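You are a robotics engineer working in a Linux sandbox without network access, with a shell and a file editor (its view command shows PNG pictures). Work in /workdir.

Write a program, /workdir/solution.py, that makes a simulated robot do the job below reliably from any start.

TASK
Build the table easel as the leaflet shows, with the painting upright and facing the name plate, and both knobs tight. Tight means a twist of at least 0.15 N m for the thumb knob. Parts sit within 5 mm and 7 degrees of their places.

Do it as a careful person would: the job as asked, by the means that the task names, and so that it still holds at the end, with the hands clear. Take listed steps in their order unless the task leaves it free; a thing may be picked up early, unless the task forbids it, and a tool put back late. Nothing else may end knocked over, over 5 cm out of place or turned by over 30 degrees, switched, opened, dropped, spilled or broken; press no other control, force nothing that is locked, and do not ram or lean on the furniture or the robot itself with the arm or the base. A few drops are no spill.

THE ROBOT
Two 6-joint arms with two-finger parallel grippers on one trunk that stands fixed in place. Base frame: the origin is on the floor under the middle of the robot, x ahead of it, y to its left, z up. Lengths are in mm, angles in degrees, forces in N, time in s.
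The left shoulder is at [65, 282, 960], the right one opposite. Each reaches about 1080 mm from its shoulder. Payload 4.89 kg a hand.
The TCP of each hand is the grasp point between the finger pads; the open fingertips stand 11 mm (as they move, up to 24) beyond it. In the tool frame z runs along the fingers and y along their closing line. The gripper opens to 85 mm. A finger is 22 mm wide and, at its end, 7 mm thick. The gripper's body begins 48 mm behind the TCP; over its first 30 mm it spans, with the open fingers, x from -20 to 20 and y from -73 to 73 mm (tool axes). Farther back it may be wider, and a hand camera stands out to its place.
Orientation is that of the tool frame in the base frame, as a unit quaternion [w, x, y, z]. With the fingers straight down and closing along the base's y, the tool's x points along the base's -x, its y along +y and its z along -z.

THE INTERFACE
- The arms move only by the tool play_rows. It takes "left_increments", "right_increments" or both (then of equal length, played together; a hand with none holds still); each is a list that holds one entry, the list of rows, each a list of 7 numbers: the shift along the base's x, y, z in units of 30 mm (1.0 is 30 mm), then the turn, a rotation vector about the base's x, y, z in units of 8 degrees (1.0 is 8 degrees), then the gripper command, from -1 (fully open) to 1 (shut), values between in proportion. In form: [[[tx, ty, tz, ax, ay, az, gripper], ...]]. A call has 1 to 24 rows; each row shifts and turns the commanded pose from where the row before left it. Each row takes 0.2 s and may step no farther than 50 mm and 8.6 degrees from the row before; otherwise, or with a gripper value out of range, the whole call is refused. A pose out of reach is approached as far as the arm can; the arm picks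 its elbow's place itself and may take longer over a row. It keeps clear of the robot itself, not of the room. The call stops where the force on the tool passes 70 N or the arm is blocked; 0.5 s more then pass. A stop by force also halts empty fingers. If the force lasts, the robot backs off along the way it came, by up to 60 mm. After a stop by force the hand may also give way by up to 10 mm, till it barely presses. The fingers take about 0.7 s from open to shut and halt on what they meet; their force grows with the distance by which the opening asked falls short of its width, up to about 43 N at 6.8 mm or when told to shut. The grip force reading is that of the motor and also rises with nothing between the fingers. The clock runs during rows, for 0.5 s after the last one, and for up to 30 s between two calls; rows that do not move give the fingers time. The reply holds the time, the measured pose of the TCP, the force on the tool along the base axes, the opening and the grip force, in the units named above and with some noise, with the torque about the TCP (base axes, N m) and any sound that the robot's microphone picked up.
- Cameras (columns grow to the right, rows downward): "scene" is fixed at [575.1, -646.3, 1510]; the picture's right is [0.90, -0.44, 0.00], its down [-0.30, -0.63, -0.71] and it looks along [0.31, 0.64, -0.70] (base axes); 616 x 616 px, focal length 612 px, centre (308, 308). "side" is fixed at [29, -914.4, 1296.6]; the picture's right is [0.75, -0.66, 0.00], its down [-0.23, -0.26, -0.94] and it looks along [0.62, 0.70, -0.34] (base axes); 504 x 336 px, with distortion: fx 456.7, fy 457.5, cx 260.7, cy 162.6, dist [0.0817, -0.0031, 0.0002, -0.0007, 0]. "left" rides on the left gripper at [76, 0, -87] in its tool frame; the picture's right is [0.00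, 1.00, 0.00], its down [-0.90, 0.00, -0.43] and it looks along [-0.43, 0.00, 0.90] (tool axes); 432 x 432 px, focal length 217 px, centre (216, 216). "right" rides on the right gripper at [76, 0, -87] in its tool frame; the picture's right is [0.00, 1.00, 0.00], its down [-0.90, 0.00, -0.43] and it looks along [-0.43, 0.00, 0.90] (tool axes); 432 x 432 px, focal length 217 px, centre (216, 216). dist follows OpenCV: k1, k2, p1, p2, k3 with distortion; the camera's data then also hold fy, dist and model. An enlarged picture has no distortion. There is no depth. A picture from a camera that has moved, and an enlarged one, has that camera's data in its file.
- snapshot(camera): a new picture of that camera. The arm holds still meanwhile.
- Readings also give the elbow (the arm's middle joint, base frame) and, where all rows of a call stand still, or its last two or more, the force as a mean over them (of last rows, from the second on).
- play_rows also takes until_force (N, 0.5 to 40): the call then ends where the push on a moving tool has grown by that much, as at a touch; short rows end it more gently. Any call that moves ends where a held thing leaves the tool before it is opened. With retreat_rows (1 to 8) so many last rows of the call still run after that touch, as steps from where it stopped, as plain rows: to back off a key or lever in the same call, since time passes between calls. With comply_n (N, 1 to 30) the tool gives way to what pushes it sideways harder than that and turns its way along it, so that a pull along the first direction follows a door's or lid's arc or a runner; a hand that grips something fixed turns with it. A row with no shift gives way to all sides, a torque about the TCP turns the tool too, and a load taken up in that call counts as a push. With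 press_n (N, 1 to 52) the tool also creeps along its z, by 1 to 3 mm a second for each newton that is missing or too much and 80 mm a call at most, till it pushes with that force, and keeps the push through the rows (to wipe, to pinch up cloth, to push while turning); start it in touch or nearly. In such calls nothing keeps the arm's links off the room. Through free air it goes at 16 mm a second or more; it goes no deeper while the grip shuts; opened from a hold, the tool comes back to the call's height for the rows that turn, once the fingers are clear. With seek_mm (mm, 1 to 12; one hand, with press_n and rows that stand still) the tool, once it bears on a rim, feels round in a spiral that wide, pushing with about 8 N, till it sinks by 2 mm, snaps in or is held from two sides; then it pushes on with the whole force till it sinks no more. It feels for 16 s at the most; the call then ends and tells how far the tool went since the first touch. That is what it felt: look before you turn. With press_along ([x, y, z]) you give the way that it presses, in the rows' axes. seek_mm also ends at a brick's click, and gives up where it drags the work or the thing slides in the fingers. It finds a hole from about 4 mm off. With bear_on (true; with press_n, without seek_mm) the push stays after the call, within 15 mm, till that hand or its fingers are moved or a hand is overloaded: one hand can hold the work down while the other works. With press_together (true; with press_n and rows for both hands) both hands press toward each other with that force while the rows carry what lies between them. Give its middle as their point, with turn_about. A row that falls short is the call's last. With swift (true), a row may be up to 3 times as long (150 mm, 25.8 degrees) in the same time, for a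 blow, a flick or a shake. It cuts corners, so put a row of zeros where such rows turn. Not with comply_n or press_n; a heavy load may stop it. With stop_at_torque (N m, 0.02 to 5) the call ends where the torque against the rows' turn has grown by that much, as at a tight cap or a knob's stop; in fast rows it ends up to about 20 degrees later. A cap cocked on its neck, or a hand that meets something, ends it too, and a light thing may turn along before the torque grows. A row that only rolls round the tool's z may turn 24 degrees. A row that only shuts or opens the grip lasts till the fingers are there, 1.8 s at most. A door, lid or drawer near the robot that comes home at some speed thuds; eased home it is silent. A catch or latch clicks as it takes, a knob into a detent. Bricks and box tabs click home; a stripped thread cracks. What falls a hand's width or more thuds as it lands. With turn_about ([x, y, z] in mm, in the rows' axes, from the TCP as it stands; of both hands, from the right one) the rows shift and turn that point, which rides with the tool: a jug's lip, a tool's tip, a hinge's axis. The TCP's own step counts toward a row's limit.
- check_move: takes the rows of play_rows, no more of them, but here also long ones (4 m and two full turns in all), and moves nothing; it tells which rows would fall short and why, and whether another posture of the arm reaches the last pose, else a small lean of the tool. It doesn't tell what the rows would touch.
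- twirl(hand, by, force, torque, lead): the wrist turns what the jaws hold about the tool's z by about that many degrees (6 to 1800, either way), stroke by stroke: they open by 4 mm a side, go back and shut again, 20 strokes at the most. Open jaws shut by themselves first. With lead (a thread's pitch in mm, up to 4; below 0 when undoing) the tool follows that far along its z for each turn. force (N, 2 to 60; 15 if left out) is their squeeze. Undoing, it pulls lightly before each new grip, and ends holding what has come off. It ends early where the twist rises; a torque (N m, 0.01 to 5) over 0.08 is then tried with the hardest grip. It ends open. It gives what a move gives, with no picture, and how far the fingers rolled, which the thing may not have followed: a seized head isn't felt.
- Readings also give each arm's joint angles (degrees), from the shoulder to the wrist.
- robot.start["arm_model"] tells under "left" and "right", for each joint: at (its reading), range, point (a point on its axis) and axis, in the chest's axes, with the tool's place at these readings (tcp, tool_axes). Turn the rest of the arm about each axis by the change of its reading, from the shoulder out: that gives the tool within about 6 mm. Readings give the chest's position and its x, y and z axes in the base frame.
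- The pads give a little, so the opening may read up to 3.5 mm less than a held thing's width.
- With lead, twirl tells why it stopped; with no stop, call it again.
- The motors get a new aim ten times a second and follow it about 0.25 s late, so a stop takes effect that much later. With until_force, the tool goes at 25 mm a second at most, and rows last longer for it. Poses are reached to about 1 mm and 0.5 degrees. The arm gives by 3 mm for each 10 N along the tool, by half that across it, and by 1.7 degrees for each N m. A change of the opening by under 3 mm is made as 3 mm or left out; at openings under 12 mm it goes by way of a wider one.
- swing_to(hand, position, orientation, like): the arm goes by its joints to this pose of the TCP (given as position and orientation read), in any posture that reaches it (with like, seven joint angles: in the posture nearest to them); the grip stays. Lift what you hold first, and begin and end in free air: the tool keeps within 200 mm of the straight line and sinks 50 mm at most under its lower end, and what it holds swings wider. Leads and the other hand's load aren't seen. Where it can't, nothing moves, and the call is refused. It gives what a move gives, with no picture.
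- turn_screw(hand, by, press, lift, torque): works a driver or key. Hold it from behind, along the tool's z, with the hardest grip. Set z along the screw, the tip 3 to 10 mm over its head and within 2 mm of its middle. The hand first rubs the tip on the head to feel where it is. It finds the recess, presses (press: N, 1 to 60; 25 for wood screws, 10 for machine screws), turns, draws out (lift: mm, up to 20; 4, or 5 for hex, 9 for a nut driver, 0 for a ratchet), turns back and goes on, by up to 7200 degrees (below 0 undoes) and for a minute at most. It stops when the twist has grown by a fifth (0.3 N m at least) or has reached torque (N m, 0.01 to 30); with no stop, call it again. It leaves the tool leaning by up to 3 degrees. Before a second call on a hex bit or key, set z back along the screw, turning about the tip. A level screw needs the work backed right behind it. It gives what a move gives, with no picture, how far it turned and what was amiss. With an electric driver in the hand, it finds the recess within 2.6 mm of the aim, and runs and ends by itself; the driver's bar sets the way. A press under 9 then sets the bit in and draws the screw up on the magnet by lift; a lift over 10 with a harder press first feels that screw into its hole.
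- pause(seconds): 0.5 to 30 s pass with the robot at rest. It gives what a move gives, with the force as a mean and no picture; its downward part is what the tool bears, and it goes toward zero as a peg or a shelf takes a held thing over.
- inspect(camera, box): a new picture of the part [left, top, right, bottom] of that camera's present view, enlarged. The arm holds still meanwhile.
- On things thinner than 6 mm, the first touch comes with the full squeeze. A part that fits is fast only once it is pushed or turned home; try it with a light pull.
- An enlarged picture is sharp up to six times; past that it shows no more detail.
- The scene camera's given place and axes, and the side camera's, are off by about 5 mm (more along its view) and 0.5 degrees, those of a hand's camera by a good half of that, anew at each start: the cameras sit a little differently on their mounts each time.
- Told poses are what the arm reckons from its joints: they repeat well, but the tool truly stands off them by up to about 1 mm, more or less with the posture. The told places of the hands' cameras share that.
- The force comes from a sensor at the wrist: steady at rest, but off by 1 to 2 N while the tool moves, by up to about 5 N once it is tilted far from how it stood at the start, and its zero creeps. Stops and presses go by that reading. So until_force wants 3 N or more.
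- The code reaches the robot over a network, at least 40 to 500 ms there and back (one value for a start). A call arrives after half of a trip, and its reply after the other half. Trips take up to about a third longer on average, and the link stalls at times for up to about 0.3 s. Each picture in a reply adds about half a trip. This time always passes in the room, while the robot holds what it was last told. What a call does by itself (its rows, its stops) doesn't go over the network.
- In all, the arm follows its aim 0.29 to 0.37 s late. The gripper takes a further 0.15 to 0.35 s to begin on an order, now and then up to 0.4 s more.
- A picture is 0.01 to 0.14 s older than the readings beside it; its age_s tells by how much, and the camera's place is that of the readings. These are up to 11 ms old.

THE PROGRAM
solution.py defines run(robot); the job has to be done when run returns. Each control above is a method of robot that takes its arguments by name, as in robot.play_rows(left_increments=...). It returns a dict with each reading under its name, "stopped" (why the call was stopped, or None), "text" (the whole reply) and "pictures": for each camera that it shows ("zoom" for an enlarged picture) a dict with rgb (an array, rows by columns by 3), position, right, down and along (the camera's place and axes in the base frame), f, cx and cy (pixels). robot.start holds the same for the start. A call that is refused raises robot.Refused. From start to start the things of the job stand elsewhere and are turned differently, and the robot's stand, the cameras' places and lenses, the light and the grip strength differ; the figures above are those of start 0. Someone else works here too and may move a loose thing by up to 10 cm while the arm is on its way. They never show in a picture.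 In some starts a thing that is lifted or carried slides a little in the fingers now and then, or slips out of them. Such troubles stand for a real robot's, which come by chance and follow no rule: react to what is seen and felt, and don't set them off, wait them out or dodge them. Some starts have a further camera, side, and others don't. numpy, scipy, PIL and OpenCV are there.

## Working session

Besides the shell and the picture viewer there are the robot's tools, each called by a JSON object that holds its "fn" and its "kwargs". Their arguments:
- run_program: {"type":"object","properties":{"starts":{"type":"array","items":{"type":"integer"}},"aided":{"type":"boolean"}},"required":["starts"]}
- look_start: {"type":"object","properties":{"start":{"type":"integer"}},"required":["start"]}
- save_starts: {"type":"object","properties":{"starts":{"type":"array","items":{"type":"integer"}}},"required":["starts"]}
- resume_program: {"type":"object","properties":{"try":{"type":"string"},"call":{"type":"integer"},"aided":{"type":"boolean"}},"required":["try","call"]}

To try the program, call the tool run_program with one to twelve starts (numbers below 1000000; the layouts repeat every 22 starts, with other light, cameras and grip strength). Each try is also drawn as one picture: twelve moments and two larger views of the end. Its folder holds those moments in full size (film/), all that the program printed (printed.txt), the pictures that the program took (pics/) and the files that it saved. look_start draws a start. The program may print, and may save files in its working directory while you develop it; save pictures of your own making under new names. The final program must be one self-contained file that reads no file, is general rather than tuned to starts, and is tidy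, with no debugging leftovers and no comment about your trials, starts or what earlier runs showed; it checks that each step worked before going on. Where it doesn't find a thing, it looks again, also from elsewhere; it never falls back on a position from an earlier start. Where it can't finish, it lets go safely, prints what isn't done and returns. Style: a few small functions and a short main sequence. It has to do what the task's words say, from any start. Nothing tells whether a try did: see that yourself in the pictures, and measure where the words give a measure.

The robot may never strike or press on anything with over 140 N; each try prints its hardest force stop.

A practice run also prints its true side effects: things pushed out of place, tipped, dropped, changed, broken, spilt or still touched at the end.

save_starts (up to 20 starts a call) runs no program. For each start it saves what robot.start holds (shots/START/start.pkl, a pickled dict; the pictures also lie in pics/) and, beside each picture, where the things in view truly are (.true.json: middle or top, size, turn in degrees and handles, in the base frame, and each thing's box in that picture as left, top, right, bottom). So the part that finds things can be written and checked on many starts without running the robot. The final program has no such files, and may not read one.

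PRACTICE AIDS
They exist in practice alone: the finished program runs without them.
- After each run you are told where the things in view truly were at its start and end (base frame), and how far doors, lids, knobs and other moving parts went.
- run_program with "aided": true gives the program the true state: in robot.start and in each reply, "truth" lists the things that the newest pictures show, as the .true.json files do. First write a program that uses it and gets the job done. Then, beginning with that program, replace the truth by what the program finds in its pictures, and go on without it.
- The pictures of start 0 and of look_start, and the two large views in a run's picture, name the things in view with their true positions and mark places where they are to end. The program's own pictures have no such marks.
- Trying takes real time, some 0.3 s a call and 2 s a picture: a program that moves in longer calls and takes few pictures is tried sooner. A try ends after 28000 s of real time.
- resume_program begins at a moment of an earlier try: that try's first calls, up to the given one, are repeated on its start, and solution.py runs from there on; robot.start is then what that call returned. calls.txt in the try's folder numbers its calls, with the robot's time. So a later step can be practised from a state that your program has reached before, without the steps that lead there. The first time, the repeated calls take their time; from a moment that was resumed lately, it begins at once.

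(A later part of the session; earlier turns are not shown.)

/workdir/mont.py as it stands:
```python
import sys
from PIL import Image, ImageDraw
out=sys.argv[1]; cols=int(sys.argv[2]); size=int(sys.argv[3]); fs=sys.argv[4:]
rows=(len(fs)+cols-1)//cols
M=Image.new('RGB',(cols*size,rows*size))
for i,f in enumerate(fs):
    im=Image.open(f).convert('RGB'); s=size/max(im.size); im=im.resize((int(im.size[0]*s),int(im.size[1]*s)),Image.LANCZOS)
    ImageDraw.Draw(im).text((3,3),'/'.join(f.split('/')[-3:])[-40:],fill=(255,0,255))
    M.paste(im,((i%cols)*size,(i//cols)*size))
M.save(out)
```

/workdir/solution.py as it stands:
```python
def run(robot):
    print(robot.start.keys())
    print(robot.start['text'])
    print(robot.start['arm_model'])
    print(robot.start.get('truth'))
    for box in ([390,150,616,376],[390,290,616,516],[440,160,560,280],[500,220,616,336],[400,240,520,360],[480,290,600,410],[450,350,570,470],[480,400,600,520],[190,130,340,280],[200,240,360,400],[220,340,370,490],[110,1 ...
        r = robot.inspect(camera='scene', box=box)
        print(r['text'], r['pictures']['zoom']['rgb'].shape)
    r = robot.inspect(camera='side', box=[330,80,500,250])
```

View /tmp/m.png

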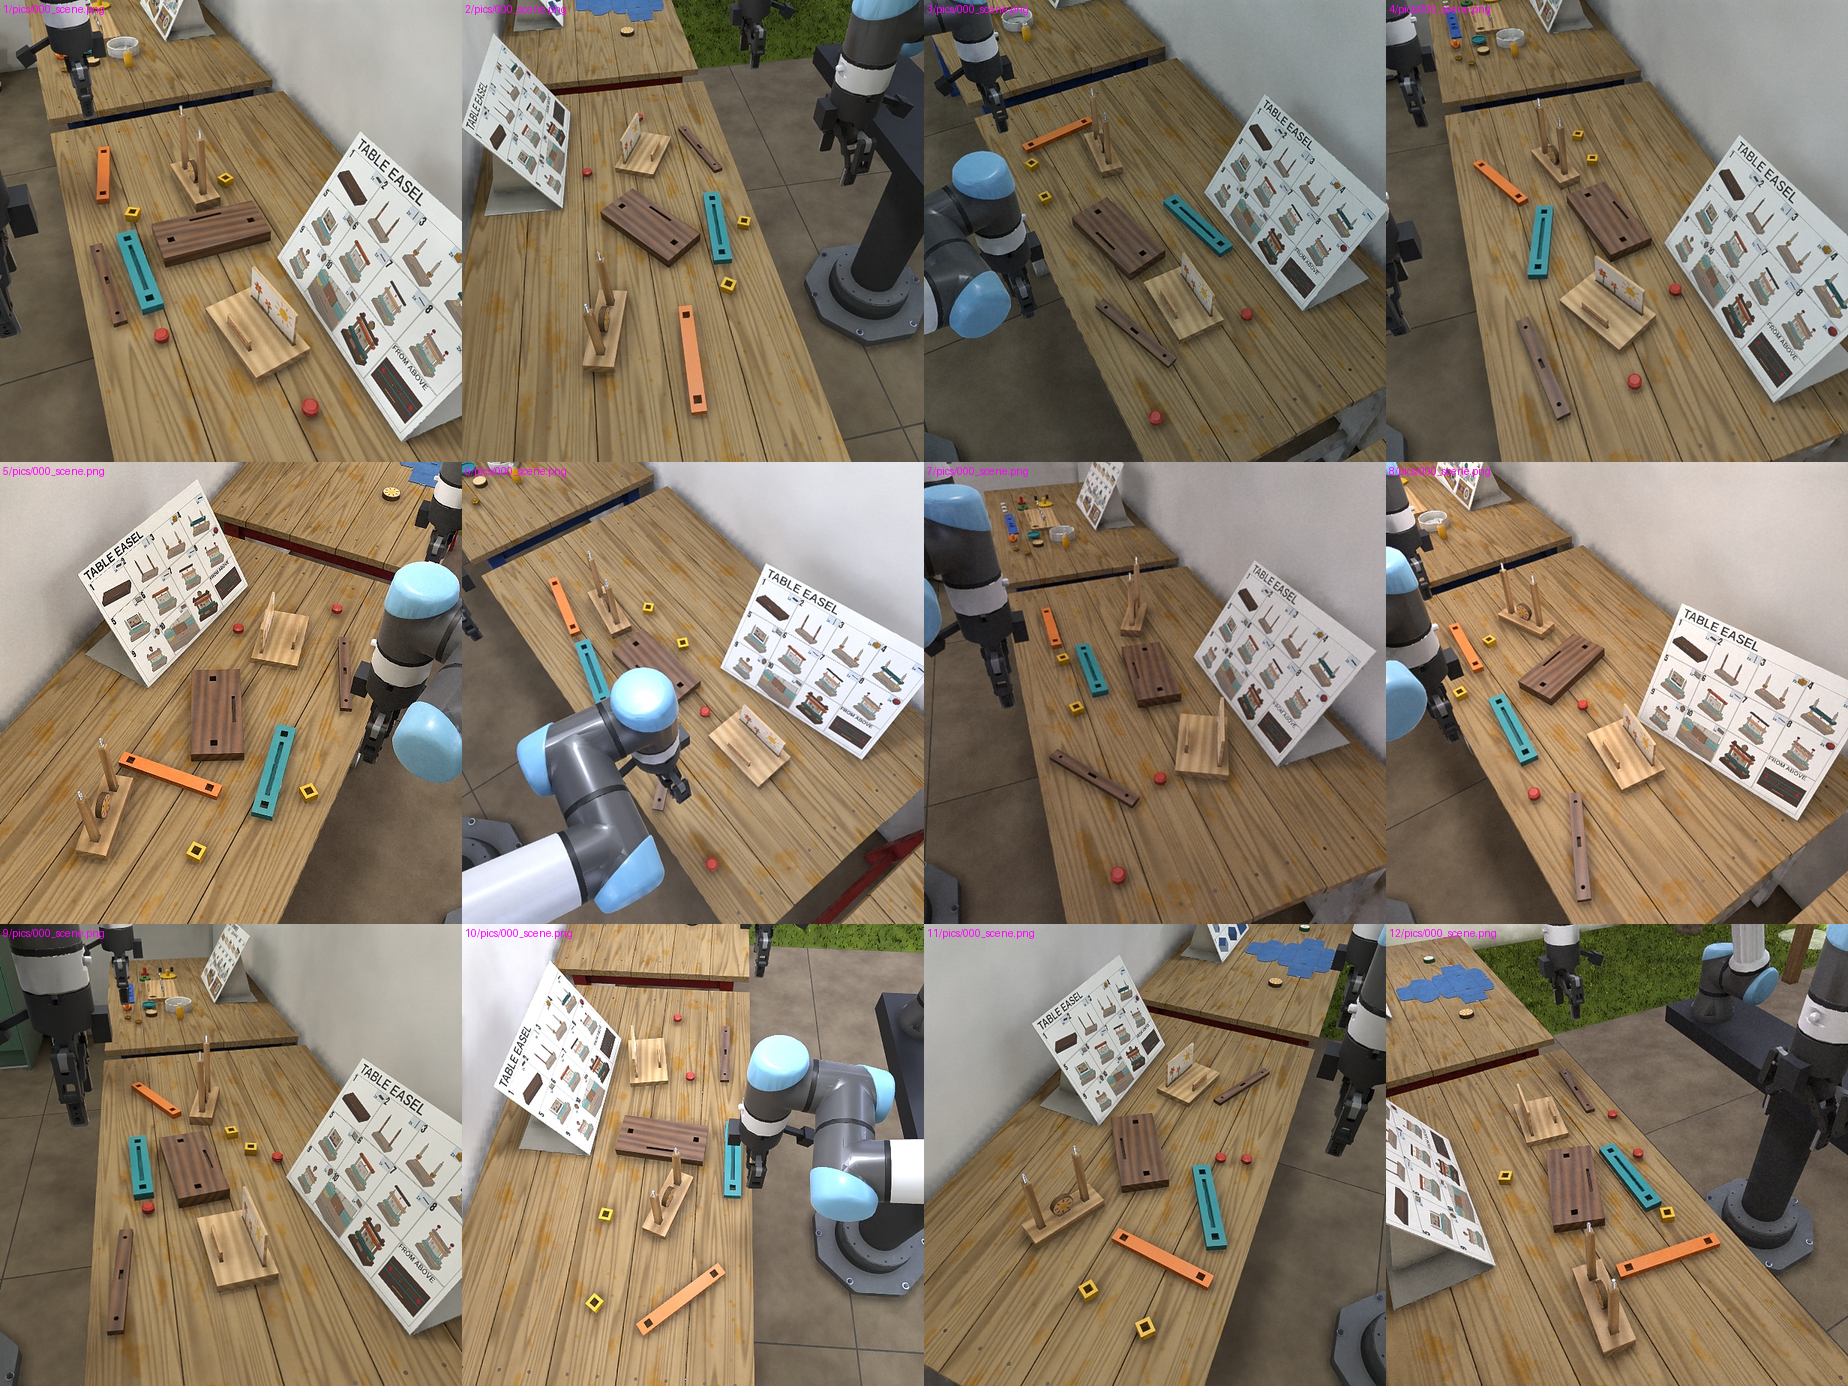

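```bash
mkdir -p /workdir/dev; cd /workdir; cat > dev/x0.py <<'EOF'
import numpy as np, time, pickle
from scipy.spatial.transform import Rotation as Rot
def q2R(q): return Rot.from_quat([q[1],q[2],q[3],q[0]]).as_matrix()
def Rz(a): return Rot.from_euler('z',a,degrees=True).as_matrix()
def Ry(a): return Rot.from_euler('y',a,degrees=True).as_matrix()
def Rx(a): return Rot.from_euler('x',a,degrees=True).as_matrix()
DOWN=np.diag([-1.,1,-1])
def ori(yaw=0,tilt=0): return Rz(yaw)@Ry(-tilt)@DOWN
class X:
    def __init__(s,robot):
        s.r=robot; s.last=robot.start; s.g={'left':-1,'right':-1}
    def pose(s,h): return np.array(s.last[h+'_position']), q2R(s.last[h+'_orientation'])
    def rows(s,h,p,R=None,g=None,step=40,astep=8):
        p0,R0=s.pose(h)
        if R is None: R=R0
        if g is not None: s.g[h]=g
        d=np.array(p,float)-p0; rv=Rot.from_matrix(R@R0.T).as_rotvec(degrees=True)
        n=int(max(1,np.ceil(np.linalg.norm(d)/step),np.ceil(np.linalg.norm(rv)/astep)))
        return [[*map(float,d/n/30),*map(float,rv/n/8),float(s.g[h])]]*n
    def go(s,h,p,R=None,g=None,step=40,**kw):
        rows=s.rows(h,p,R,g,step)
        for i in range(0,len(rows),24):
            t=time.time()
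            s.last=s.r.play_rows(**{h+'_increments':[rows[i:i+24]]},**kw)
            print('go',h,np.round(p,1),'->',s.last[h+'_position'],'F',s.last[h+'_force'],'stop',s.last['stopped'],'pics',list(s.last.get('pictures',{})),'t',s.last['time_s'],round(time.time()-t,1))
            if s.last['stopped']: break
        return s.last
    def grip(s,h,g):
        s.g[h]=g
        s.last=s.r.play_rows(**{h+'_increments':[[[0,0,0,0,0,0,g]]]})
        print('grip',h,g,s.last[h+'_opening'],s.last[h+'_finger_force'])
        return s.last
    def zoom(s,cam,P=None,half=100,box=None):
        if box is None:
            p,R=s.pose(cam)
            c=p+R@np.array([76,0,-87.]); Rc=R@np.array([[0,1,0],[-.903,0,-.43],[-.43,0,.903]]).T
            v=Rc.T@(np.array(P)-c); u=216+217*v[:2]/v[2]; w=max(36,217*half/v[2])
            u=np.clip(u,w,432-w)
            box=[int(u[0]-w),int(u[1]-w),int(u[0]-w)+int(2*w),int(u[1]-w)+int(2*w)]
        t=time.time()
        r=s.r.inspect(camera=cam,box=box)
        z=r['pictures']['zoom']
        print('zoom',cam,box,z['rgb'].shape,{k:v for k,v in z.items() if k!='rgb'},round(time.time()-t,1))
        return z
EOF
cat dev/x0.py - > solution.py <<'EOF'
def run(robot):
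    x=X(robot)
    for p in ([970,104,950],[900,104,950],[882,116,780],[940,116,780]):
        p0,R0=x.pose('left'); d=(np.array(p)-p0)/30
        r=robot.check_move(left_increments=[[[*map(float,d),0,0,0,-1]]]); print(p,r['text'])
    r=x.go('left',[800,116,1020],ori(0,0)); print(r['text']); print(r.keys())
    x.go('left',[860,116,900],ori(0,0))
    x.zoom('left',box=[0,0,432,432])
    x.zoom('left',[794,128,770],40)
    x.zoom('left',[888,160,770],50)
    x.go('left',[735,127,860],ori(0,-15))
    x.zoom('left',[695,127,758],120)
    x.zoom('left',[675,212,758],35)
    x.zoom('left',[695,127,758],35)
    x.go('left',[715,407,1000],ori(0,-15))
    x.go('left',[715,407,860],ori(0,-15))
    x.zoom('left',[676,407,756],120)
    x.zoom('left',[699,492,756],35)
    x.go('left',[780,325,850],ori(0,25))
    x.zoom('left',[892,325,790],50)
    x.zoom('left',[892,325,850],120)
    x.zoom('left',[880,378,915],25)
    x.zoom('left',[870,474,755],25)
    x.go('left',[700,200,1000],ori(-90,0))
    x.go('right',[660,-100,1000],ori(0,0))
    x.go('right',[660,-100,850],ori(0,10))
    x.zoom('right',[757,-136,780],100)
    x.zoom('right',[725,-122,765],40)
    x.zoom('right',[633,-197,750],25)
    x.go('right',[700,-150,1000],ori(0,0))
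    x.go('left',[700,200,1000],ori(0,0))
    robot.snapshot(camera='scene')
    robot.snapshot(camera='side')
    robot.inspect(camera='side',box=[150,0,330,120])
EOF
```

```text
(no output)
```

{"fn": "run_program", "kwargs": {"starts": [0]}}

```text
start 0: the program ran to its end; ended at 25 s after 33 calls; force stops 0; side effects: none; picture: runs/003_start0/film.png
truly, at the start (base frame, mm): easel base middle [882.0, 116.0, 755.0], turned 172.0 degrees; easel post middle [880.0, 378.0, 839.0], turned -78.0 degrees; collar middle [870.0, 474.0, 750.0], turned -88.0 degrees; easel post middle [903.0, 271.0, 839.0], turned -78.0 degrees; collar middle [1027.0, 270.0, 750.0], turned 158.0 degrees; easel ledge middle [695.0, 127.0, 749.0], turned -77.0 degrees; panel painting middle [789.0, -150.0, 791.0], turned -114.0 degrees; clamp bar middle [676.0, 407.0, 748.0], turned 75.0 degrees; top rail middle [805.0, -345.0, 746.0], turned 9.0 degrees; sun crest middle [892.0, 325.0, 787.0], turned -78.0 degrees; stamped name plate middle [725.0, -122.0, 765.0], turned -114.0 degrees; thumb knob middle [937.0, -51.0, 750.0], turned -79.0 degrees; thumb knob middle [633.0, -197.0, 750.0], turned -1.0 degrees; post block middle [892.0, 325.0, 753.0], turned -78.0 degrees; panel block middle [757.0, -136.0, 749.0], turned -114.0 degrees
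truly, at the end (base frame, mm): easel base middle [882.0, 116.0, 755.0], turned 172.0 degrees; easel post middle [880.0, 378.0, 839.0], turned -78.0 degrees; collar middle [870.0, 474.0, 750.0], turned -88.0 degrees; easel post middle [903.0, 271.0, 839.0], turned -78.0 degrees; collar middle [1027.0, 270.0, 750.0], turned 158.0 degrees; easel ledge middle [695.0, 127.0, 749.0], turned -77.0 degrees; panel painting middle [789.0, -150.0, 791.0], turned -114.0 degrees; clamp bar middle [676.0, 407.0, 748.0], turned 75.0 degrees; top rail middle [805.0, -345.0, 746.0], turned 9.0 degrees; sun crest middle [892.0, 325.0, 787.0], turned -78.0 degrees; stamped name plate middle [725.0, -122.0, 765.0], turned -114.0 degrees; thumb knob middle [937.0, -51.0, 750.0], turned -79.0 degrees; thumb knob middle [633.0, -197.0, 750.0], turned -1.0 degrees; panel block middle [757.0, -136.0, 749.0], turned -114.0 degrees; post block middle [892.0, 325.0, 753.0], turned -78.0 degrees
221, 260, 312] (432, 432, 3) {'position': array([673.5, 325.3, 895.5]), 'right': array([-1.4e-03,  1.0e+00,  5.0e-04]), 'down': array([6.325e-01, 5.000e-04, 7.746e-01]), 'along': array([ 0.7746,  0.0014, -0.6325]), 'f': 1029.3, 'cx': 223.1, 'cy': -23.7, 'age_s': 0.033} 0.9
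zoom left [84, 169, 346, 431] (432, 432, 3) {'position': array([673.5, 325.4, 895.4]), 'right': array([-1.2e-03,  1.0e+00,  3.0e-04]), 'down': array([6.323e-01, 5.000e-04, 7.748e-01]), 'along': array([ 0.7748,  0.0012, -0.6323]), 'f': 357.5, 'cx': 217.6, 'cy': 77.5, 'age_s': 0.023} 0.6
zoom left [256, 358, 329, 431] (432, 432, 3) {'position': array([673.4, 325.4, 895.4]), 'right': array([-1.1e-03,  1.0e+00,  2.0e-04]), 'down': array([6.321e-01, 6.000e-04, 7.749e-01]), 'along': array([ 0.7749,  0.001 , -0.6321]), 'f': 1283.1, 'cx': -236.7, 'cy': -840.3, 'age_s': 0.024} 0.5
zoom left [313, 193, 385, 265] (432, 432, 3) {'position': array([673.4, 325.5, 895.3]), 'right': array([-1.1e-03,  1.0e+00,  1.0e-04]), 'down': array([6.321e-01, 6.000e-04, 7.749e-01]), 'along': array([ 0.7749,  0.0009, -0.6321]), 'f': 1300.9, 'cx': -582.0, 'cy': 138.0, 'age_s': 0.037} 0.5
go left [ 700  200 1000] -> [700.5, 201.0, 999.3] F [0.7, 0.1, -0.5] stop None pics [] t 17.0 2.5
go right [ 660 -100 1000] -> [660.6, -99.5, 999.7] F [0.0, -0.5, 0.4] stop None pics [] t 18.7 2.0
go right [ 660 -100  850] -> [658.9, -100.3, 850.8] F [0.0, -0.1, 1.1] stop None pics [] t 20.1 1.4
zoom right [85, 187, 277, 379] (432, 432, 3) {'position': array([ 569.6, -100.2,  923.3]), 'right': array([-3.0e-04,  1.0e+00,  4.7e-03]), 'down': array([ 0.815 , -0.0024,  0.5795]), 'along': array([ 0.5795,  0.004 , -0.815 ]), 'f': 487.8, 'cx': 294.8, 'cy': 65.2, 'age_s': 0.036} 0.8
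zoom right [154, 211, 233, 290] (432, 432, 3) {'position': array([ 569.6, -100.2,  923.3]), 'right': array([-3.0e-04,  1.0e+00,  4.7e-03]), 'down': array([ 0.8148, -0.0025,  0.5797]), 'along': array([ 0.5797,  0.004 , -0.8148]), 'f': 1185.6, 'cx': 339.0, 'cy': 27.3, 'age_s': 0.036} 0.6
zoom right [61, 121, 133, 193] (432, 432, 3) {'position': array([ 569.5, -100.2,  923.3]), 'right': array([-3.0e-04,  1.0e+00,  4.7e-03]), 'down': array([ 0.8146, -0.0025,  0.58  ]), 'along': array([ 0.58  ,  0.0041, -0.8146]), 'f': 1300.9, 'cx': 930.0, 'cy': 570.0, 'age_s': 0.027} 0.4
go right [ 700 -150 1000] -> [699.8, -149.9, 999.1] F [-0.3, 0.1, 0.1] stop None pics [] t 22.1 1.5
go left [ 700  200 1000] -> [699.7, 199.0, 1000.5] F [-0.5, 0.3, -0.1] stop None pics [] t 25.2 3.3
```

```bash
cd /workdir; head -42 runs/003_start0/printed.txt | grep -v '^zoom' | cut -c1-400; P=runs/003_start0/pics; ls $P/*.png | tr '\n' ' '; python mont.py /tmp/m.png 4 432 $(ls $P/*zoom.png | head -16)
```

```text
[970, 104, 950] left hand would fall short: row 1 (row 1: joint 3 at its end (1 is at the shoulder); short by 74.0 mm and 0.0 degrees; no clear posture reaches the last pose from here)
[900, 104, 950] every row is in reach
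[882, 116, 780] every row is in reach
[940, 116, 780] left hand would fall short: row 1 (row 1: joint 3 at its end (1 is at the shoulder); short by 7.0 mm and 0.0 degrees; no clear posture reaches the last pose from here; it does with the tool turned by [0.0, -30.0, 0.0] degrees about the base axes)
go left [ 800  116 1020] -> [799.2, 115.4, 1020.1] F [0.1, 0.4, -0.1] stop None pics [] t 2.5 1.8
time_s: 2.5
left_position: [799.2, 115.4, 1020.1]
left_orientation: [0.0, 0.0, 1.0, 0.0]
left_force: [0.1, 0.4, -0.1]
left_moment: [-0.09, 0.01, 0.01]
left_opening: 85.3
left_finger_force: 0.1
left_joint angles: [12.7, 44.2, 0.0, 46.2, 90.4, 90.0, 12.8]
left_elbow: [347.0, 348.0, 1265.1]
right_position: [534.7, -171.3, 1071.2]
right_orientation: [0.0, 0.0, 1.0, -0.001]
right_force: [0.1, -0.1, 0.3]
right_moment: [0.02, 0.01, 0.01]
right_opening: 85.3
right_finger_force: 0.0
right_joint angles: [13.2, 4.5, 0.0, 95.9, 100.4, 90.1, 13.3]
right_elbow: [91.0, -406.0, 1384.1]
left joints allow a turn about the tool's z of: [180.0, -160.0]
chest position: [-0.0, -0.1, 960.2]
chest axes: [[1.0, -0.0002, -0.0001], [0.0002, 1.0, 0.0], [0.0001, 0.0, 1.0]]
dict_keys(['stopped', 'text', 'time_s', 'left_position', 'left_orientation', 'left_force', 'left_moment', 'left_opening', 'left_finger_force', 'left_joint angles', 'left_elbow', 'right_position', 'right_orientation', 'right_force', 'right_moment', 'right_opening', 'right_finger_force', 'right_joint angles', 'right_elbow', "left joints allow a turn about the tool's z of", 'chest position', 'chest a
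go left [860 116 900] -> [860.6, 116.1, 900.5] F [-0.4, 0.0, 0.0] stop None pics [] t 3.9 1.2
go left [735 127 860] -> [734.9, 127.4, 859.7] F [-1.3, -0.2, 0.0] stop None pics [] t 5.7 1.2
go left [ 715  407 1000] -> [716.0, 406.0, 1000.3] F [-1.3, -0.4, -0.5] stop None pics [] t 9.1 2.7
go left [715 407 860] -> [714.0, 407.3, 860.2] F [-1.1, -0.6, -0.6] stop None pics [] t 11.5 1.9
go left [780 325 850] -> [779.7, 325.0, 849.7] F [1.4, 0.6, 1.6] stop None pics [] t 13.5 2.1
runs/003_start0/pics/000_left.png runs/003_start0/pics/000_right.png runs/003_start0/pics/000_scene.png runs/003_start0/pics/000_side.png runs/003_start0/pics/007_zoom.png runs/003_start0/pics/008_zoom.png runs/003_start0/pics/009_zoom.png runs/003_start0/pics/012_zoom.png runs/003_start0/pics/013_zoom.png runs/003_start0/pics/014_zoom.png runs/003_start0/pics/018_zoom.png runs/003_start0/pics/019_zoom.png runs/003_start0/pics/021_zoom.png runs/003_start0/pics/022_zoom.png runs/003_start0/pics/023_zoom.png runs/003_start0/pics/024_zoom.png runs/003_start0/pics/029_zoom.png runs/003_start0/pics/030_zoom.png runs/003_start0/pics/031_zoom.png runs/003_start0/pics/035_scene.png runs/003_start0/pics/036_side.png runs/003_start0/pics/037_zoom.png 
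```

View /tmp/m.png

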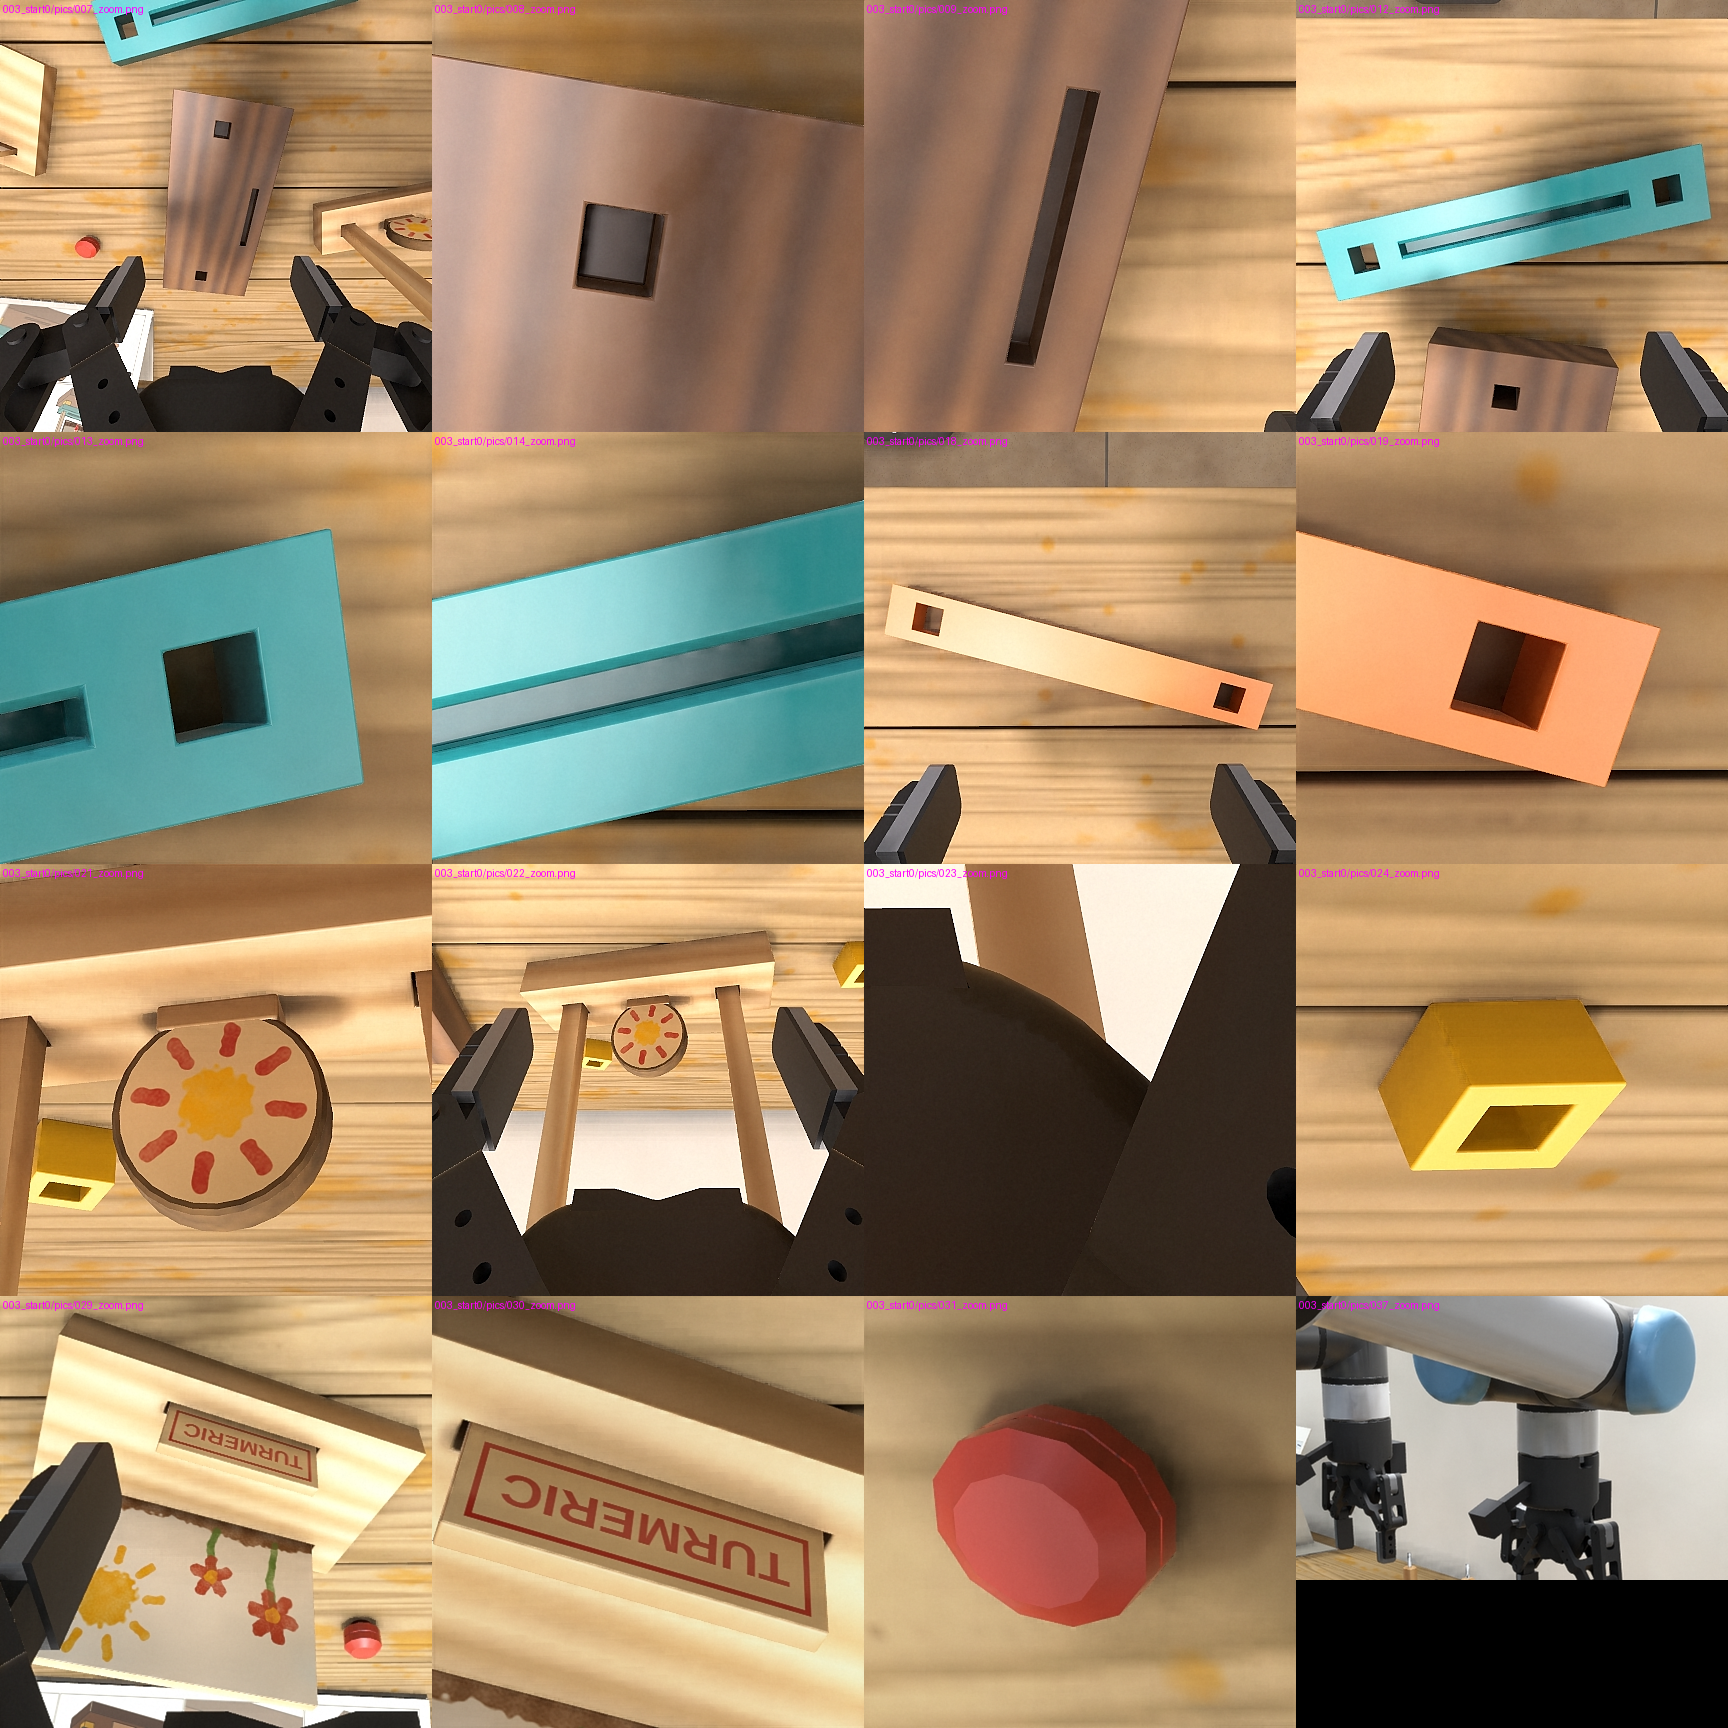

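```bash
cd /workdir; cat > dev/util.py <<'EOF'
import json, numpy as np, cv2
from PIL import Image
def load(f):
    d=json.load(open(f.replace('.png','.json'))); d['rgb']=np.array(Image.open(f).convert('RGB'))
    for k in ('position','right','down','along'): d[k]=np.array(d[k],float)
    return d
def proj(d,P):
    v=(np.asarray(P,float)-d['position'])@np.array([d['right'],d['down'],d['along']]).T
    return np.stack([d['cx']+d['f']*v[...,0]/v[...,2],d['cy']+d['f']*v[...,1]/v[...,2]],-1)
def rect(d,o,ex,ey,w,h,res=0.1,grid=5):
    xs=np.arange(-w/2,w/2,res); ys=np.arange(h/2,-h/2,-res)
    X,Y=np.meshgrid(xs,ys)
    uv=proj(d,np.array(o)+X[...,None]*np.array(ex)+Y[...,None]*np.array(ey))-0.5
    im=cv2.remap(d['rgb'],uv[...,0].astype('f4'),uv[...,1].astype('f4'),cv2.INTER_CUBIC)
    for x in np.arange(-200,201,grid):
        i=int(round((x+w/2)/res))
        if 0<=i<im.shape[1]:
            cv2.line(im,(i,0),(i,8),(0,255,0)); 
            if x%(2*grid)==0: cv2.putText(im,str(int(x)),(i-8,20),0,0.35,(0,255,0))
        j=int(round((h/2-x)/res))
        if 0<=j<im.shape[0]:
            cv2.line(im,(0,j),(8,j),(0,255,0))
            if x%(2*grid)==0: cv2.putText(im,str(int(x)),(10,j+4),0,0.35,(0,255,0))
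    return im
def ax(yaw):
    a=np.radians(yaw); return np.array([np.cos(a),np.sin(a),0]),np.array([-np.sin(a),np.cos(a),0])
def prof(d,o,e,e2,lo,hi,w=3,n=8):
    s=np.arange(lo,hi,0.05); t=np.linspace(-w,w,15)
    uv=proj(d,np.array(o)+s[:,None,None]*e+t[None,:,None]*e2)-0.5
    im=cv2.remap(d['rgb'].astype('f4'),uv[...,0].astype('f4'),uv[...,1].astype('f4'),cv2.INTER_CUBIC).mean(1)
    from scipy.ndimage import gaussian_filter1d
    from scipy.signal import find_peaks
    g=np.linalg.norm(gaussian_filter1d(im,3,axis=0,order=1),axis=1)
    p,_=find_peaks(g); p=sorted(p[np.argsort(-g[p])[:n]])
    return ' '.join(f'{s[i]:.2f}({g[i]*20:.0f})' for i in p)
EOF
cd dev; python - <<'EOF'
from util import *
P='../runs/003_start0/pics/'
ex,ey=ax(172); o=np.array([882,116,770.])
d=load(P+'007_zoom.png')
print('base x',prof(d,o+ey*10,ex,ey,-130,130)); print('base y',prof(d,o,ey,ex,-70,70))
d=load(P+'008_zoom.png')
print('sock x',prof(d,o+ey*10,ex,ey,60,125)); print('sock y',prof(d,o+ex*85,ey,ex,-10,30))
d=load(P+'009_zoom.png')
print('slot x',prof(d,o-ey*39,ex,ey,-50,50,w=1)); print('slot y',prof(d,o,ey,ex,-65,-20))
ex,ey=ax(-77); o=np.array([695,127,758.])
d=load(P+'012_zoom.png')
print('ledge x',prof(d,o,ex,ey,-120,120,w=1,n=10)); print('ledge y',prof(d,o,ey,ex,-30,30))
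d=load(P+'013_zoom.png')
print('ledge hole x',prof(d,o,ex,ey,-120,-55,w=1)); print('ledge hole y',prof(d,o-ex*85,ey,ex,-30,30))
d=load(P+'014_zoom.png'); print('groove y',prof(d,o,ey,ex,-30,30))
ex,ey=ax(75); o=np.array([676,407,756.])
d=load(P+'018_zoom.png')
print('bar x',prof(d,o,ex,ey,-120,120,w=1,n=10)); print('bar y',prof(d,o,ey,ex,-30,30))
d=load(P+'019_zoom.png')
print('bar hole x',prof(d,o,ex,ey,55,120,w=1)); print('bar hole y',prof(d,o+ex*85,ey,ex,-30,30))
ex,ey=ax(-88); o=np.array([870,474,760.])
d=load(P+'024_zoom.png')
print('collar x',prof(d,o,ex,ey,-25,25)); print('collar y',prof(d,o,ey,ex,-25,25))
Z=np.array([0,0,1.])
ims=[]
ex,ey=ax(-78); d=load(P+'021_zoom.png'); ims.append(rect(d,np.array([892,325,790.])-ey*5,ex,Z,80,70,0.15))
ex,ey=ax(-114); d=load(P+'030_zoom.png'); ims.append(rect(d,np.array([725,-122,765.])-ey*3,ex,Z,90,70,0.15))
d=load('../runs/002_start0/pics/009_zoom.png'); ims.append(rect(d,np.array([903,271,915.]),d['right'],Z,50,70,0.15))
Image.fromarray(np.hstack(ims)).save('/tmp/m.png')
P='../runs/002_start0/pics/'
ex,ey=ax(9); o=np.array([805,-345,752.]); d=load(P+'013_zoom.png')
print('rail x',prof(d,o,ex,ey,-125,125,w=.5,n=10)); print('rail y',prof(d,o,ey,ex,-30,30))
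EOF
cd ..; python - <<'EOF'
import pickle, numpy as np
from PIL import Image
import sys; sys.path.insert(0,'dev')
from util import *
import json
ims=[]
for s in range(20):
    d=pickle.load(open(f'shots/{s}/start.pkl','rb'))
    row=[]
    for c,name,w,h in (('right','panel painting',140,100),('right','stamped name plate',80,100),('left','sun crest',70,100)):
        T=[t for k in d['pictures'] for t in json.load(open(f'shots/{s}/pics/000_{k}.true.json'))['things'] if t['name']==name][0]
        ex,ey=ax(T['yaw']); row.append(rect(d['pictures'][c],np.array(T['centre'])-3*ey,ex,[0,0,1],w,h,0.8,grid=1000))
    ims.append(np.hstack(row))
Image.fromarray(np.vstack([np.hstack(ims[i:i+4]) for i in range(0,20,4)])).save('/tmp/m2.png')
EOF
```

```text
base x -118.10(69) -98.60(158) -83.90(145) 76.20(219) 78.80(83) 89.80(55) 90.95(201) 110.05(125)
base y -56.10(42) -54.70(51) -41.60(137) -39.15(54) -35.80(28) -34.35(96) 50.75(26) 52.10(53)
sock x 76.00(209) 76.35(291) 77.05(29) 78.30(57) 78.80(182) 91.15(378) 110.10(274) 123.15(218)
sock y -2.45(111) -2.05(175) -0.35(82) 0.10(166) 11.30(117) 12.10(72) 12.55(406) 13.05(236)
slot x -40.85(17) -40.40(119) -39.80(220) -38.95(18) -33.90(31) 31.40(19) 31.85(257) 32.35(107)
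slot y -56.10(21) -55.75(138) -55.30(137) -42.20(34) -41.75(379) -41.30(36) -38.90(121) -34.25(175)
ledge x -119.75(398) -93.65(336) -78.55(353) -65.25(151) 62.30(181) 66.15(449) 79.55(323) 87.45(244) 94.90(462) 108.90(187)
ledge y -16.45(270) -1.30(290) 0.50(141) 5.90(293) 7.25(171) 9.15(262) 24.25(167) 25.70(150)
ledge hole x -107.55(220) -94.25(63) -93.85(252) -88.45(18) -86.55(24) -78.55(466) -65.80(47) -65.35(127)
ledge hole y -20.20(18) -18.40(18) -16.15(324) -3.00(429) 10.30(168) 11.35(29) 12.05(303) 25.05(225)
groove y -16.70(248) -16.25(278) -1.30(340) 0.55(251) 5.95(337) 9.20(304) 24.30(224) 24.55(216)
bar x -106.75(181) -92.75(448) -91.90(68) -78.35(89) -77.60(399) 80.05(74) 80.85(454) 81.65(78) 95.85(416) 109.85(241)
bar y -18.55(48) -17.75(257) -16.90(32) 9.05(48) 9.90(376) 10.70(73) 11.75(63) 24.70(29)
bar hole x 80.80(633) 86.45(13) 89.05(63) 93.75(24) 94.60(19) 95.95(406) 96.75(29) 109.80(293)
bar hole y -23.10(80) -20.50(95) -20.10(89) -17.10(407) -10.90(507) -9.20(184) 4.15(631) 10.45(372)
collar x -15.30(50) -14.90(189) -8.35(134) 6.25(43) 6.65(496) 7.05(50) 13.15(183) 24.65(28)
collar y -7.90(160) -7.25(177) -1.60(74) -1.05(586) -0.50(75) 14.60(221) 20.30(55) 20.85(228)
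rail x -118.75(277) -113.30(138) -112.30(151) 0.90(25) 4.60(22) 50.00(129) 51.80(80) 94.40(22) 102.55(27) 103.20(26)
rail y -29.55(41) -25.60(169) -24.85(16) -16.65(207) -10.55(15) -9.05(182) -0.40(41) 0.10(80)
```

View /tmp/m.png

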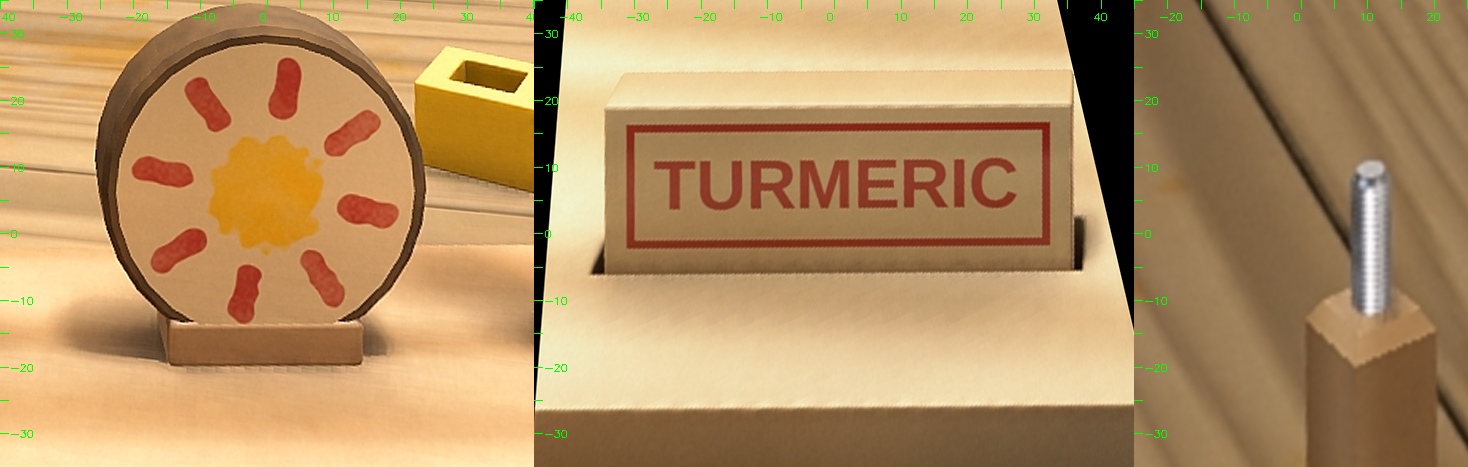

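View /tmp/m2.png

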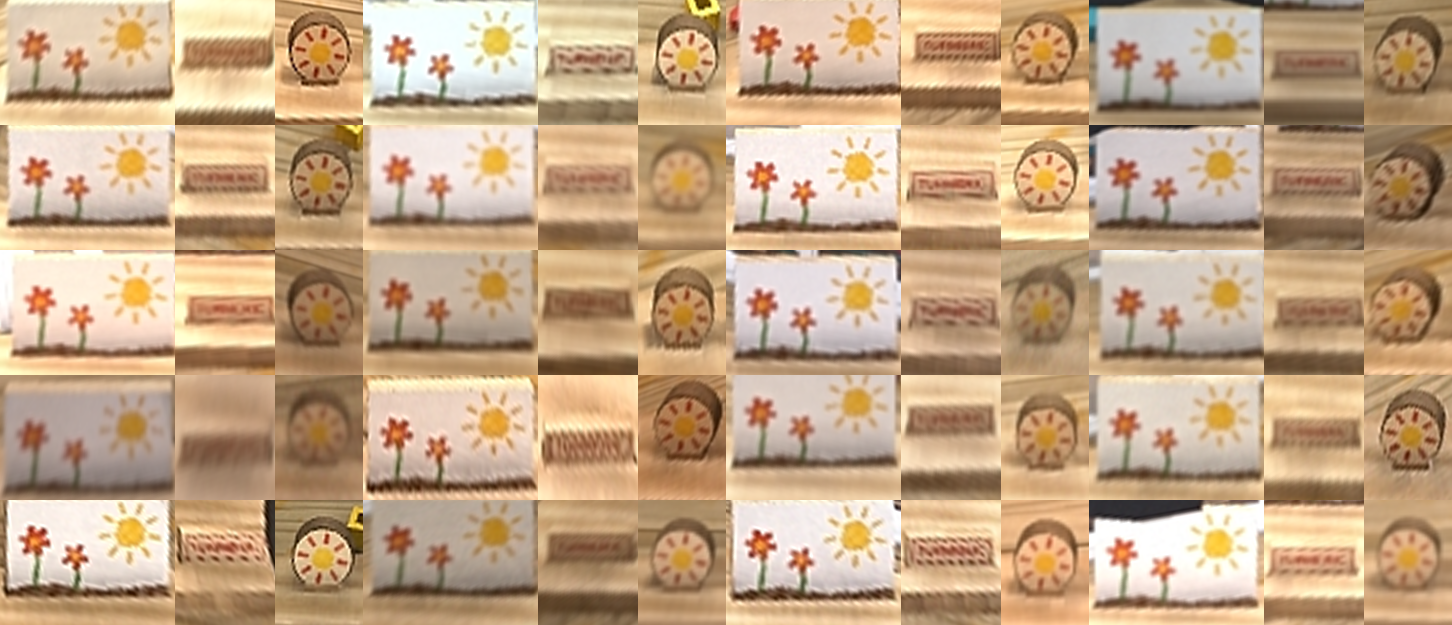

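```bash
cd /workdir; cat dev/x0.py - > solution.py <<'EOF'
def base(x):
    r=x.r.snapshot(camera='scene')
    print([ (t['centre'],t['yaw']) for t in r['truth'] if t['name']=='easel base'])
def run(robot):
    x=X(robot); h='left'
    x.go(h,[700,94,1020],ori(0,0))
    x.go(h,[884,94,850],ori(-69,0),g=-0.9)
    x.go(h,[884,94,795])
    r=x.go(h,[884,94,770],step=4,until_force=5); print(r['text'][:300])
    base(x)
    for f,row in ((10,[-0.1,0,0,0,0,0]),(25,[-0.1,0,0,0,0,0]),(25,[0,0,0,0,0,-0.25]),(25,[0,-0.1,0,0,0,0]),(45,[0,0,0,0,0,-0.25]),(6,[0,0,0,0,0,-0.25])):
        r=robot.play_rows(left_increments=[[[0,0,0,0,0,0,-0.9]]*4+[row+[-0.9]]*10],press_n=f); x.last=r
        print(f,row,r['left_position'],r['left_orientation'],r['left_force'],r['left_moment'],r['stopped'],r['time_s']); base(x)
    p,R=x.pose(h)
    x.go(h,p+[0,0,100])
    x.go(h,[640,130,950],ori(0,0))
    x.go(h,[560,100,900],ori(0,0))
    x.go('right',[560,-200,1000],ori(0,0))
    x.go('right',[560,-120,960],ori(90,60))
    x.zoom('right',box=[0,0,432,432])
    x.go(h,[560,100,900],ori(90,0))
    x.zoom('right',box=[0,0,432,432])
    x.go(h,[560,100,900],ori(90,0),g=1)
    x.grip(h,1)
    x.zoom('right',box=[0,0,432,432])
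    x.zoom('left',box=[0,0,432,432])
EOF
```

```text
(no output)
```

{"fn": "run_program", "kwargs": {"starts": [8], "aided": true}}

```text
start 8: the program ran to its end; ended at 52 s after 29 calls; force stops 1, the hardest at 70 N; side effects: none; picture: runs/004_start8/film.png
truly, at the start (base frame, mm): easel base middle [884.0, 94.0, 755.0], turned -159.0 degrees; easel post middle [871.0, 381.0, 839.0], turned -68.0 degrees; collar middle [621.0, 164.0, 750.0], turned -175.0 degrees; easel post middle [913.0, 279.0, 839.0], turned -68.0 degrees; collar middle [766.0, 312.0, 750.0], turned -168.0 degrees; easel ledge middle [683.0, -10.0, 749.0], turned -95.0 degrees; panel painting middle [898.0, -227.0, 791.0], turned -96.0 degrees; clamp bar middle [701.0, 331.0, 748.0], turned -93.0 degrees; top rail middle [667.0, -347.0, 746.0], turned -116.0 degrees; sun crest middle [892.0, 330.0, 787.0], turned -68.0 degrees; stamped name plate middle [829.0, -220.0, 765.0], turned -96.0 degrees; thumb knob middle [859.0, -46.0, 750.0], turned -12.0 degrees; thumb knob middle [643.0, -202.0, 750.0], turned 88.0 degrees; post block middle [892.0, 330.0, 753.0], turned -68.0 degrees; panel block middle [863.0, -223.0, 749.0], turned -96.0 degrees
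truly, at the end (base frame, mm): easel base middle [884.0, 95.0, 755.0], turned -159.0 degrees; easel post middle [871.0, 381.0, 839.0], turned -68.0 degrees; collar middle [621.0, 164.0, 750.0], turned -175.0 degrees; easel post middle [913.0, 279.0, 839.0], turned -68.0 degrees; collar middle [766.0, 312.0, 750.0], turned -168.0 degrees; easel ledge middle [683.0, -10.0, 749.0], turned -95.0 degrees; panel painting middle [898.0, -227.0, 791.0], turned -96.0 degrees; clamp bar middle [701.0, 331.0, 748.0], turned -93.0 degrees; top rail middle [667.0, -347.0, 746.0], turned -116.0 degrees; sun crest middle [892.0, 330.0, 787.0], turned -68.0 degrees; stamped name plate middle [829.0, -220.0, 765.0], turned -96.0 degrees; thumb knob middle [859.0, -46.0, 750.0], turned -12.0 degrees; thumb knob middle [643.0, -202.0, 750.0], turned 88.0 degrees; panel block middle [863.0, -223.0, 749.0], turned -96.0 degrees; post block middle [892.0, 330.0, 753.0], turned -68.0 degrees
25 [0, -0.1, 0, 0, 0, 0] [855.8, 71.5, 762.2] [0.011, 0.699, 0.715, 0.009] [1.3, -1.9, 8.1] [0.03, 0.04, 0.01] stopped in row 13 (left hand): the held thing left the tool; the commanded pose is now the measured one 22.8
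[([884.0, 94.0, 755.0], -159.0)]
45 [0, 0, 0, 0, 0, -0.25] [855.6, 67.0, 755.4] [0.001, 0.803, 0.595, 0.002] [1.7, -15.1, 42.5] [0.61, 1.62, 1.14] None 26.9
[([884.0, 95.0, 755.0], -159.0)]
6 [0, 0, 0, 0, 0, -0.25] [856.4, 73.6, 761.1] [0.011, 0.901, 0.434, 0.006] [0.7, 1.1, 9.4] [-0.06, 0.0, -0.03] None 31.9
[([884.0, 95.0, 755.0], -159.0)]
go left [856.4  73.6 861.1] -> [855.1, 73.5, 831.6] F [0.1, -0.6, -0.2] stop stopped in row 3 (left hand): the held thing left the tool; the commanded pose is now the measured one pics [] t 33.5 1.5
go left [640 130 950] -> [638.8, 130.1, 950.5] F [0.7, -0.2, 0.7] stop None pics [] t 37.9 3.8
go left [560 100 900] -> [559.9, 99.9, 900.5] F [-0.2, 0.1, 0.8] stop None pics [] t 39.4 1.6
go right [ 560 -200 1000] -> [559.9, -199.6, 1000.1] F [0.3, 0.3, -0.1] stop None pics [] t 40.7 1.1
go right [ 560 -120  960] -> [560.6, -120.5, 959.6] F [-0.6, 0.6, -0.5] stop None pics [] t 44.4 3.8
zoom right [0, 0, 432, 432] (432, 432, 3) {'position': array([ 559.5, -234.4,  937.3]), 'right': array([-1.0e+00,  5.6e-03, -5.0e-04]), 'down': array([-1.000e-04,  7.640e-02,  9.971e-01]), 'along': array([ 0.0056,  0.9971, -0.0764]), 'f': 216.8, 'cx': 216.0, 'cy': 216.0, 'age_s': 0.106} 1.4
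go left [560 100 900] -> [560.2, 99.9, 898.8] F [0.2, 0.5, 0.0] stop None pics [] t 48.1 2.5
zoom right [0, 0, 432, 432] (432, 432, 3) {'position': array([ 559.4, -234.5,  937.2]), 'right': array([-1.0e+00,  6.2e-03,  1.0e-04]), 'down': array([4.00e-04, 7.70e-02, 9.97e-01]), 'along': array([ 0.0062,  0.997 , -0.077 ]), 'f': 216.8, 'cx': 216.0, 'cy': 216.0, 'age_s': 0.127} 1.0
go left [560 100 900] -> [560.3, 99.7, 900.4] F [-0.2, 0.3, -0.1] stop None pics [] t 50.2 1.6
grip left 1 0.0 23.7
zoom right [0, 0, 432, 432] (432, 432, 3) {'position': array([ 559.4, -234.5,  937.3]), 'right': array([-1.    ,  0.0062, -0.    ]), 'down': array([4.00e-04, 7.70e-02, 9.97e-01]), 'along': array([ 0.0062,  0.997 , -0.077 ]), 'f': 216.8, 'cx': 216.0, 'cy': 216.0, 'age_s': 0.101} 0.9
zoom left [0, 0, 432, 432] (432, 432, 3) {'position': array([560.8,  23.6, 987. ]), 'right': array([-1.    , -0.0026, -0.0032]), 'down': array([-0.0037,  0.9023,  0.431 ]), 'along': array([ 0.0017,  0.431 , -0.9023]), 'f': 216.8, 'cx': 216.0, 'cy': 216.0, 'age_s': 0.122} 0.8
```

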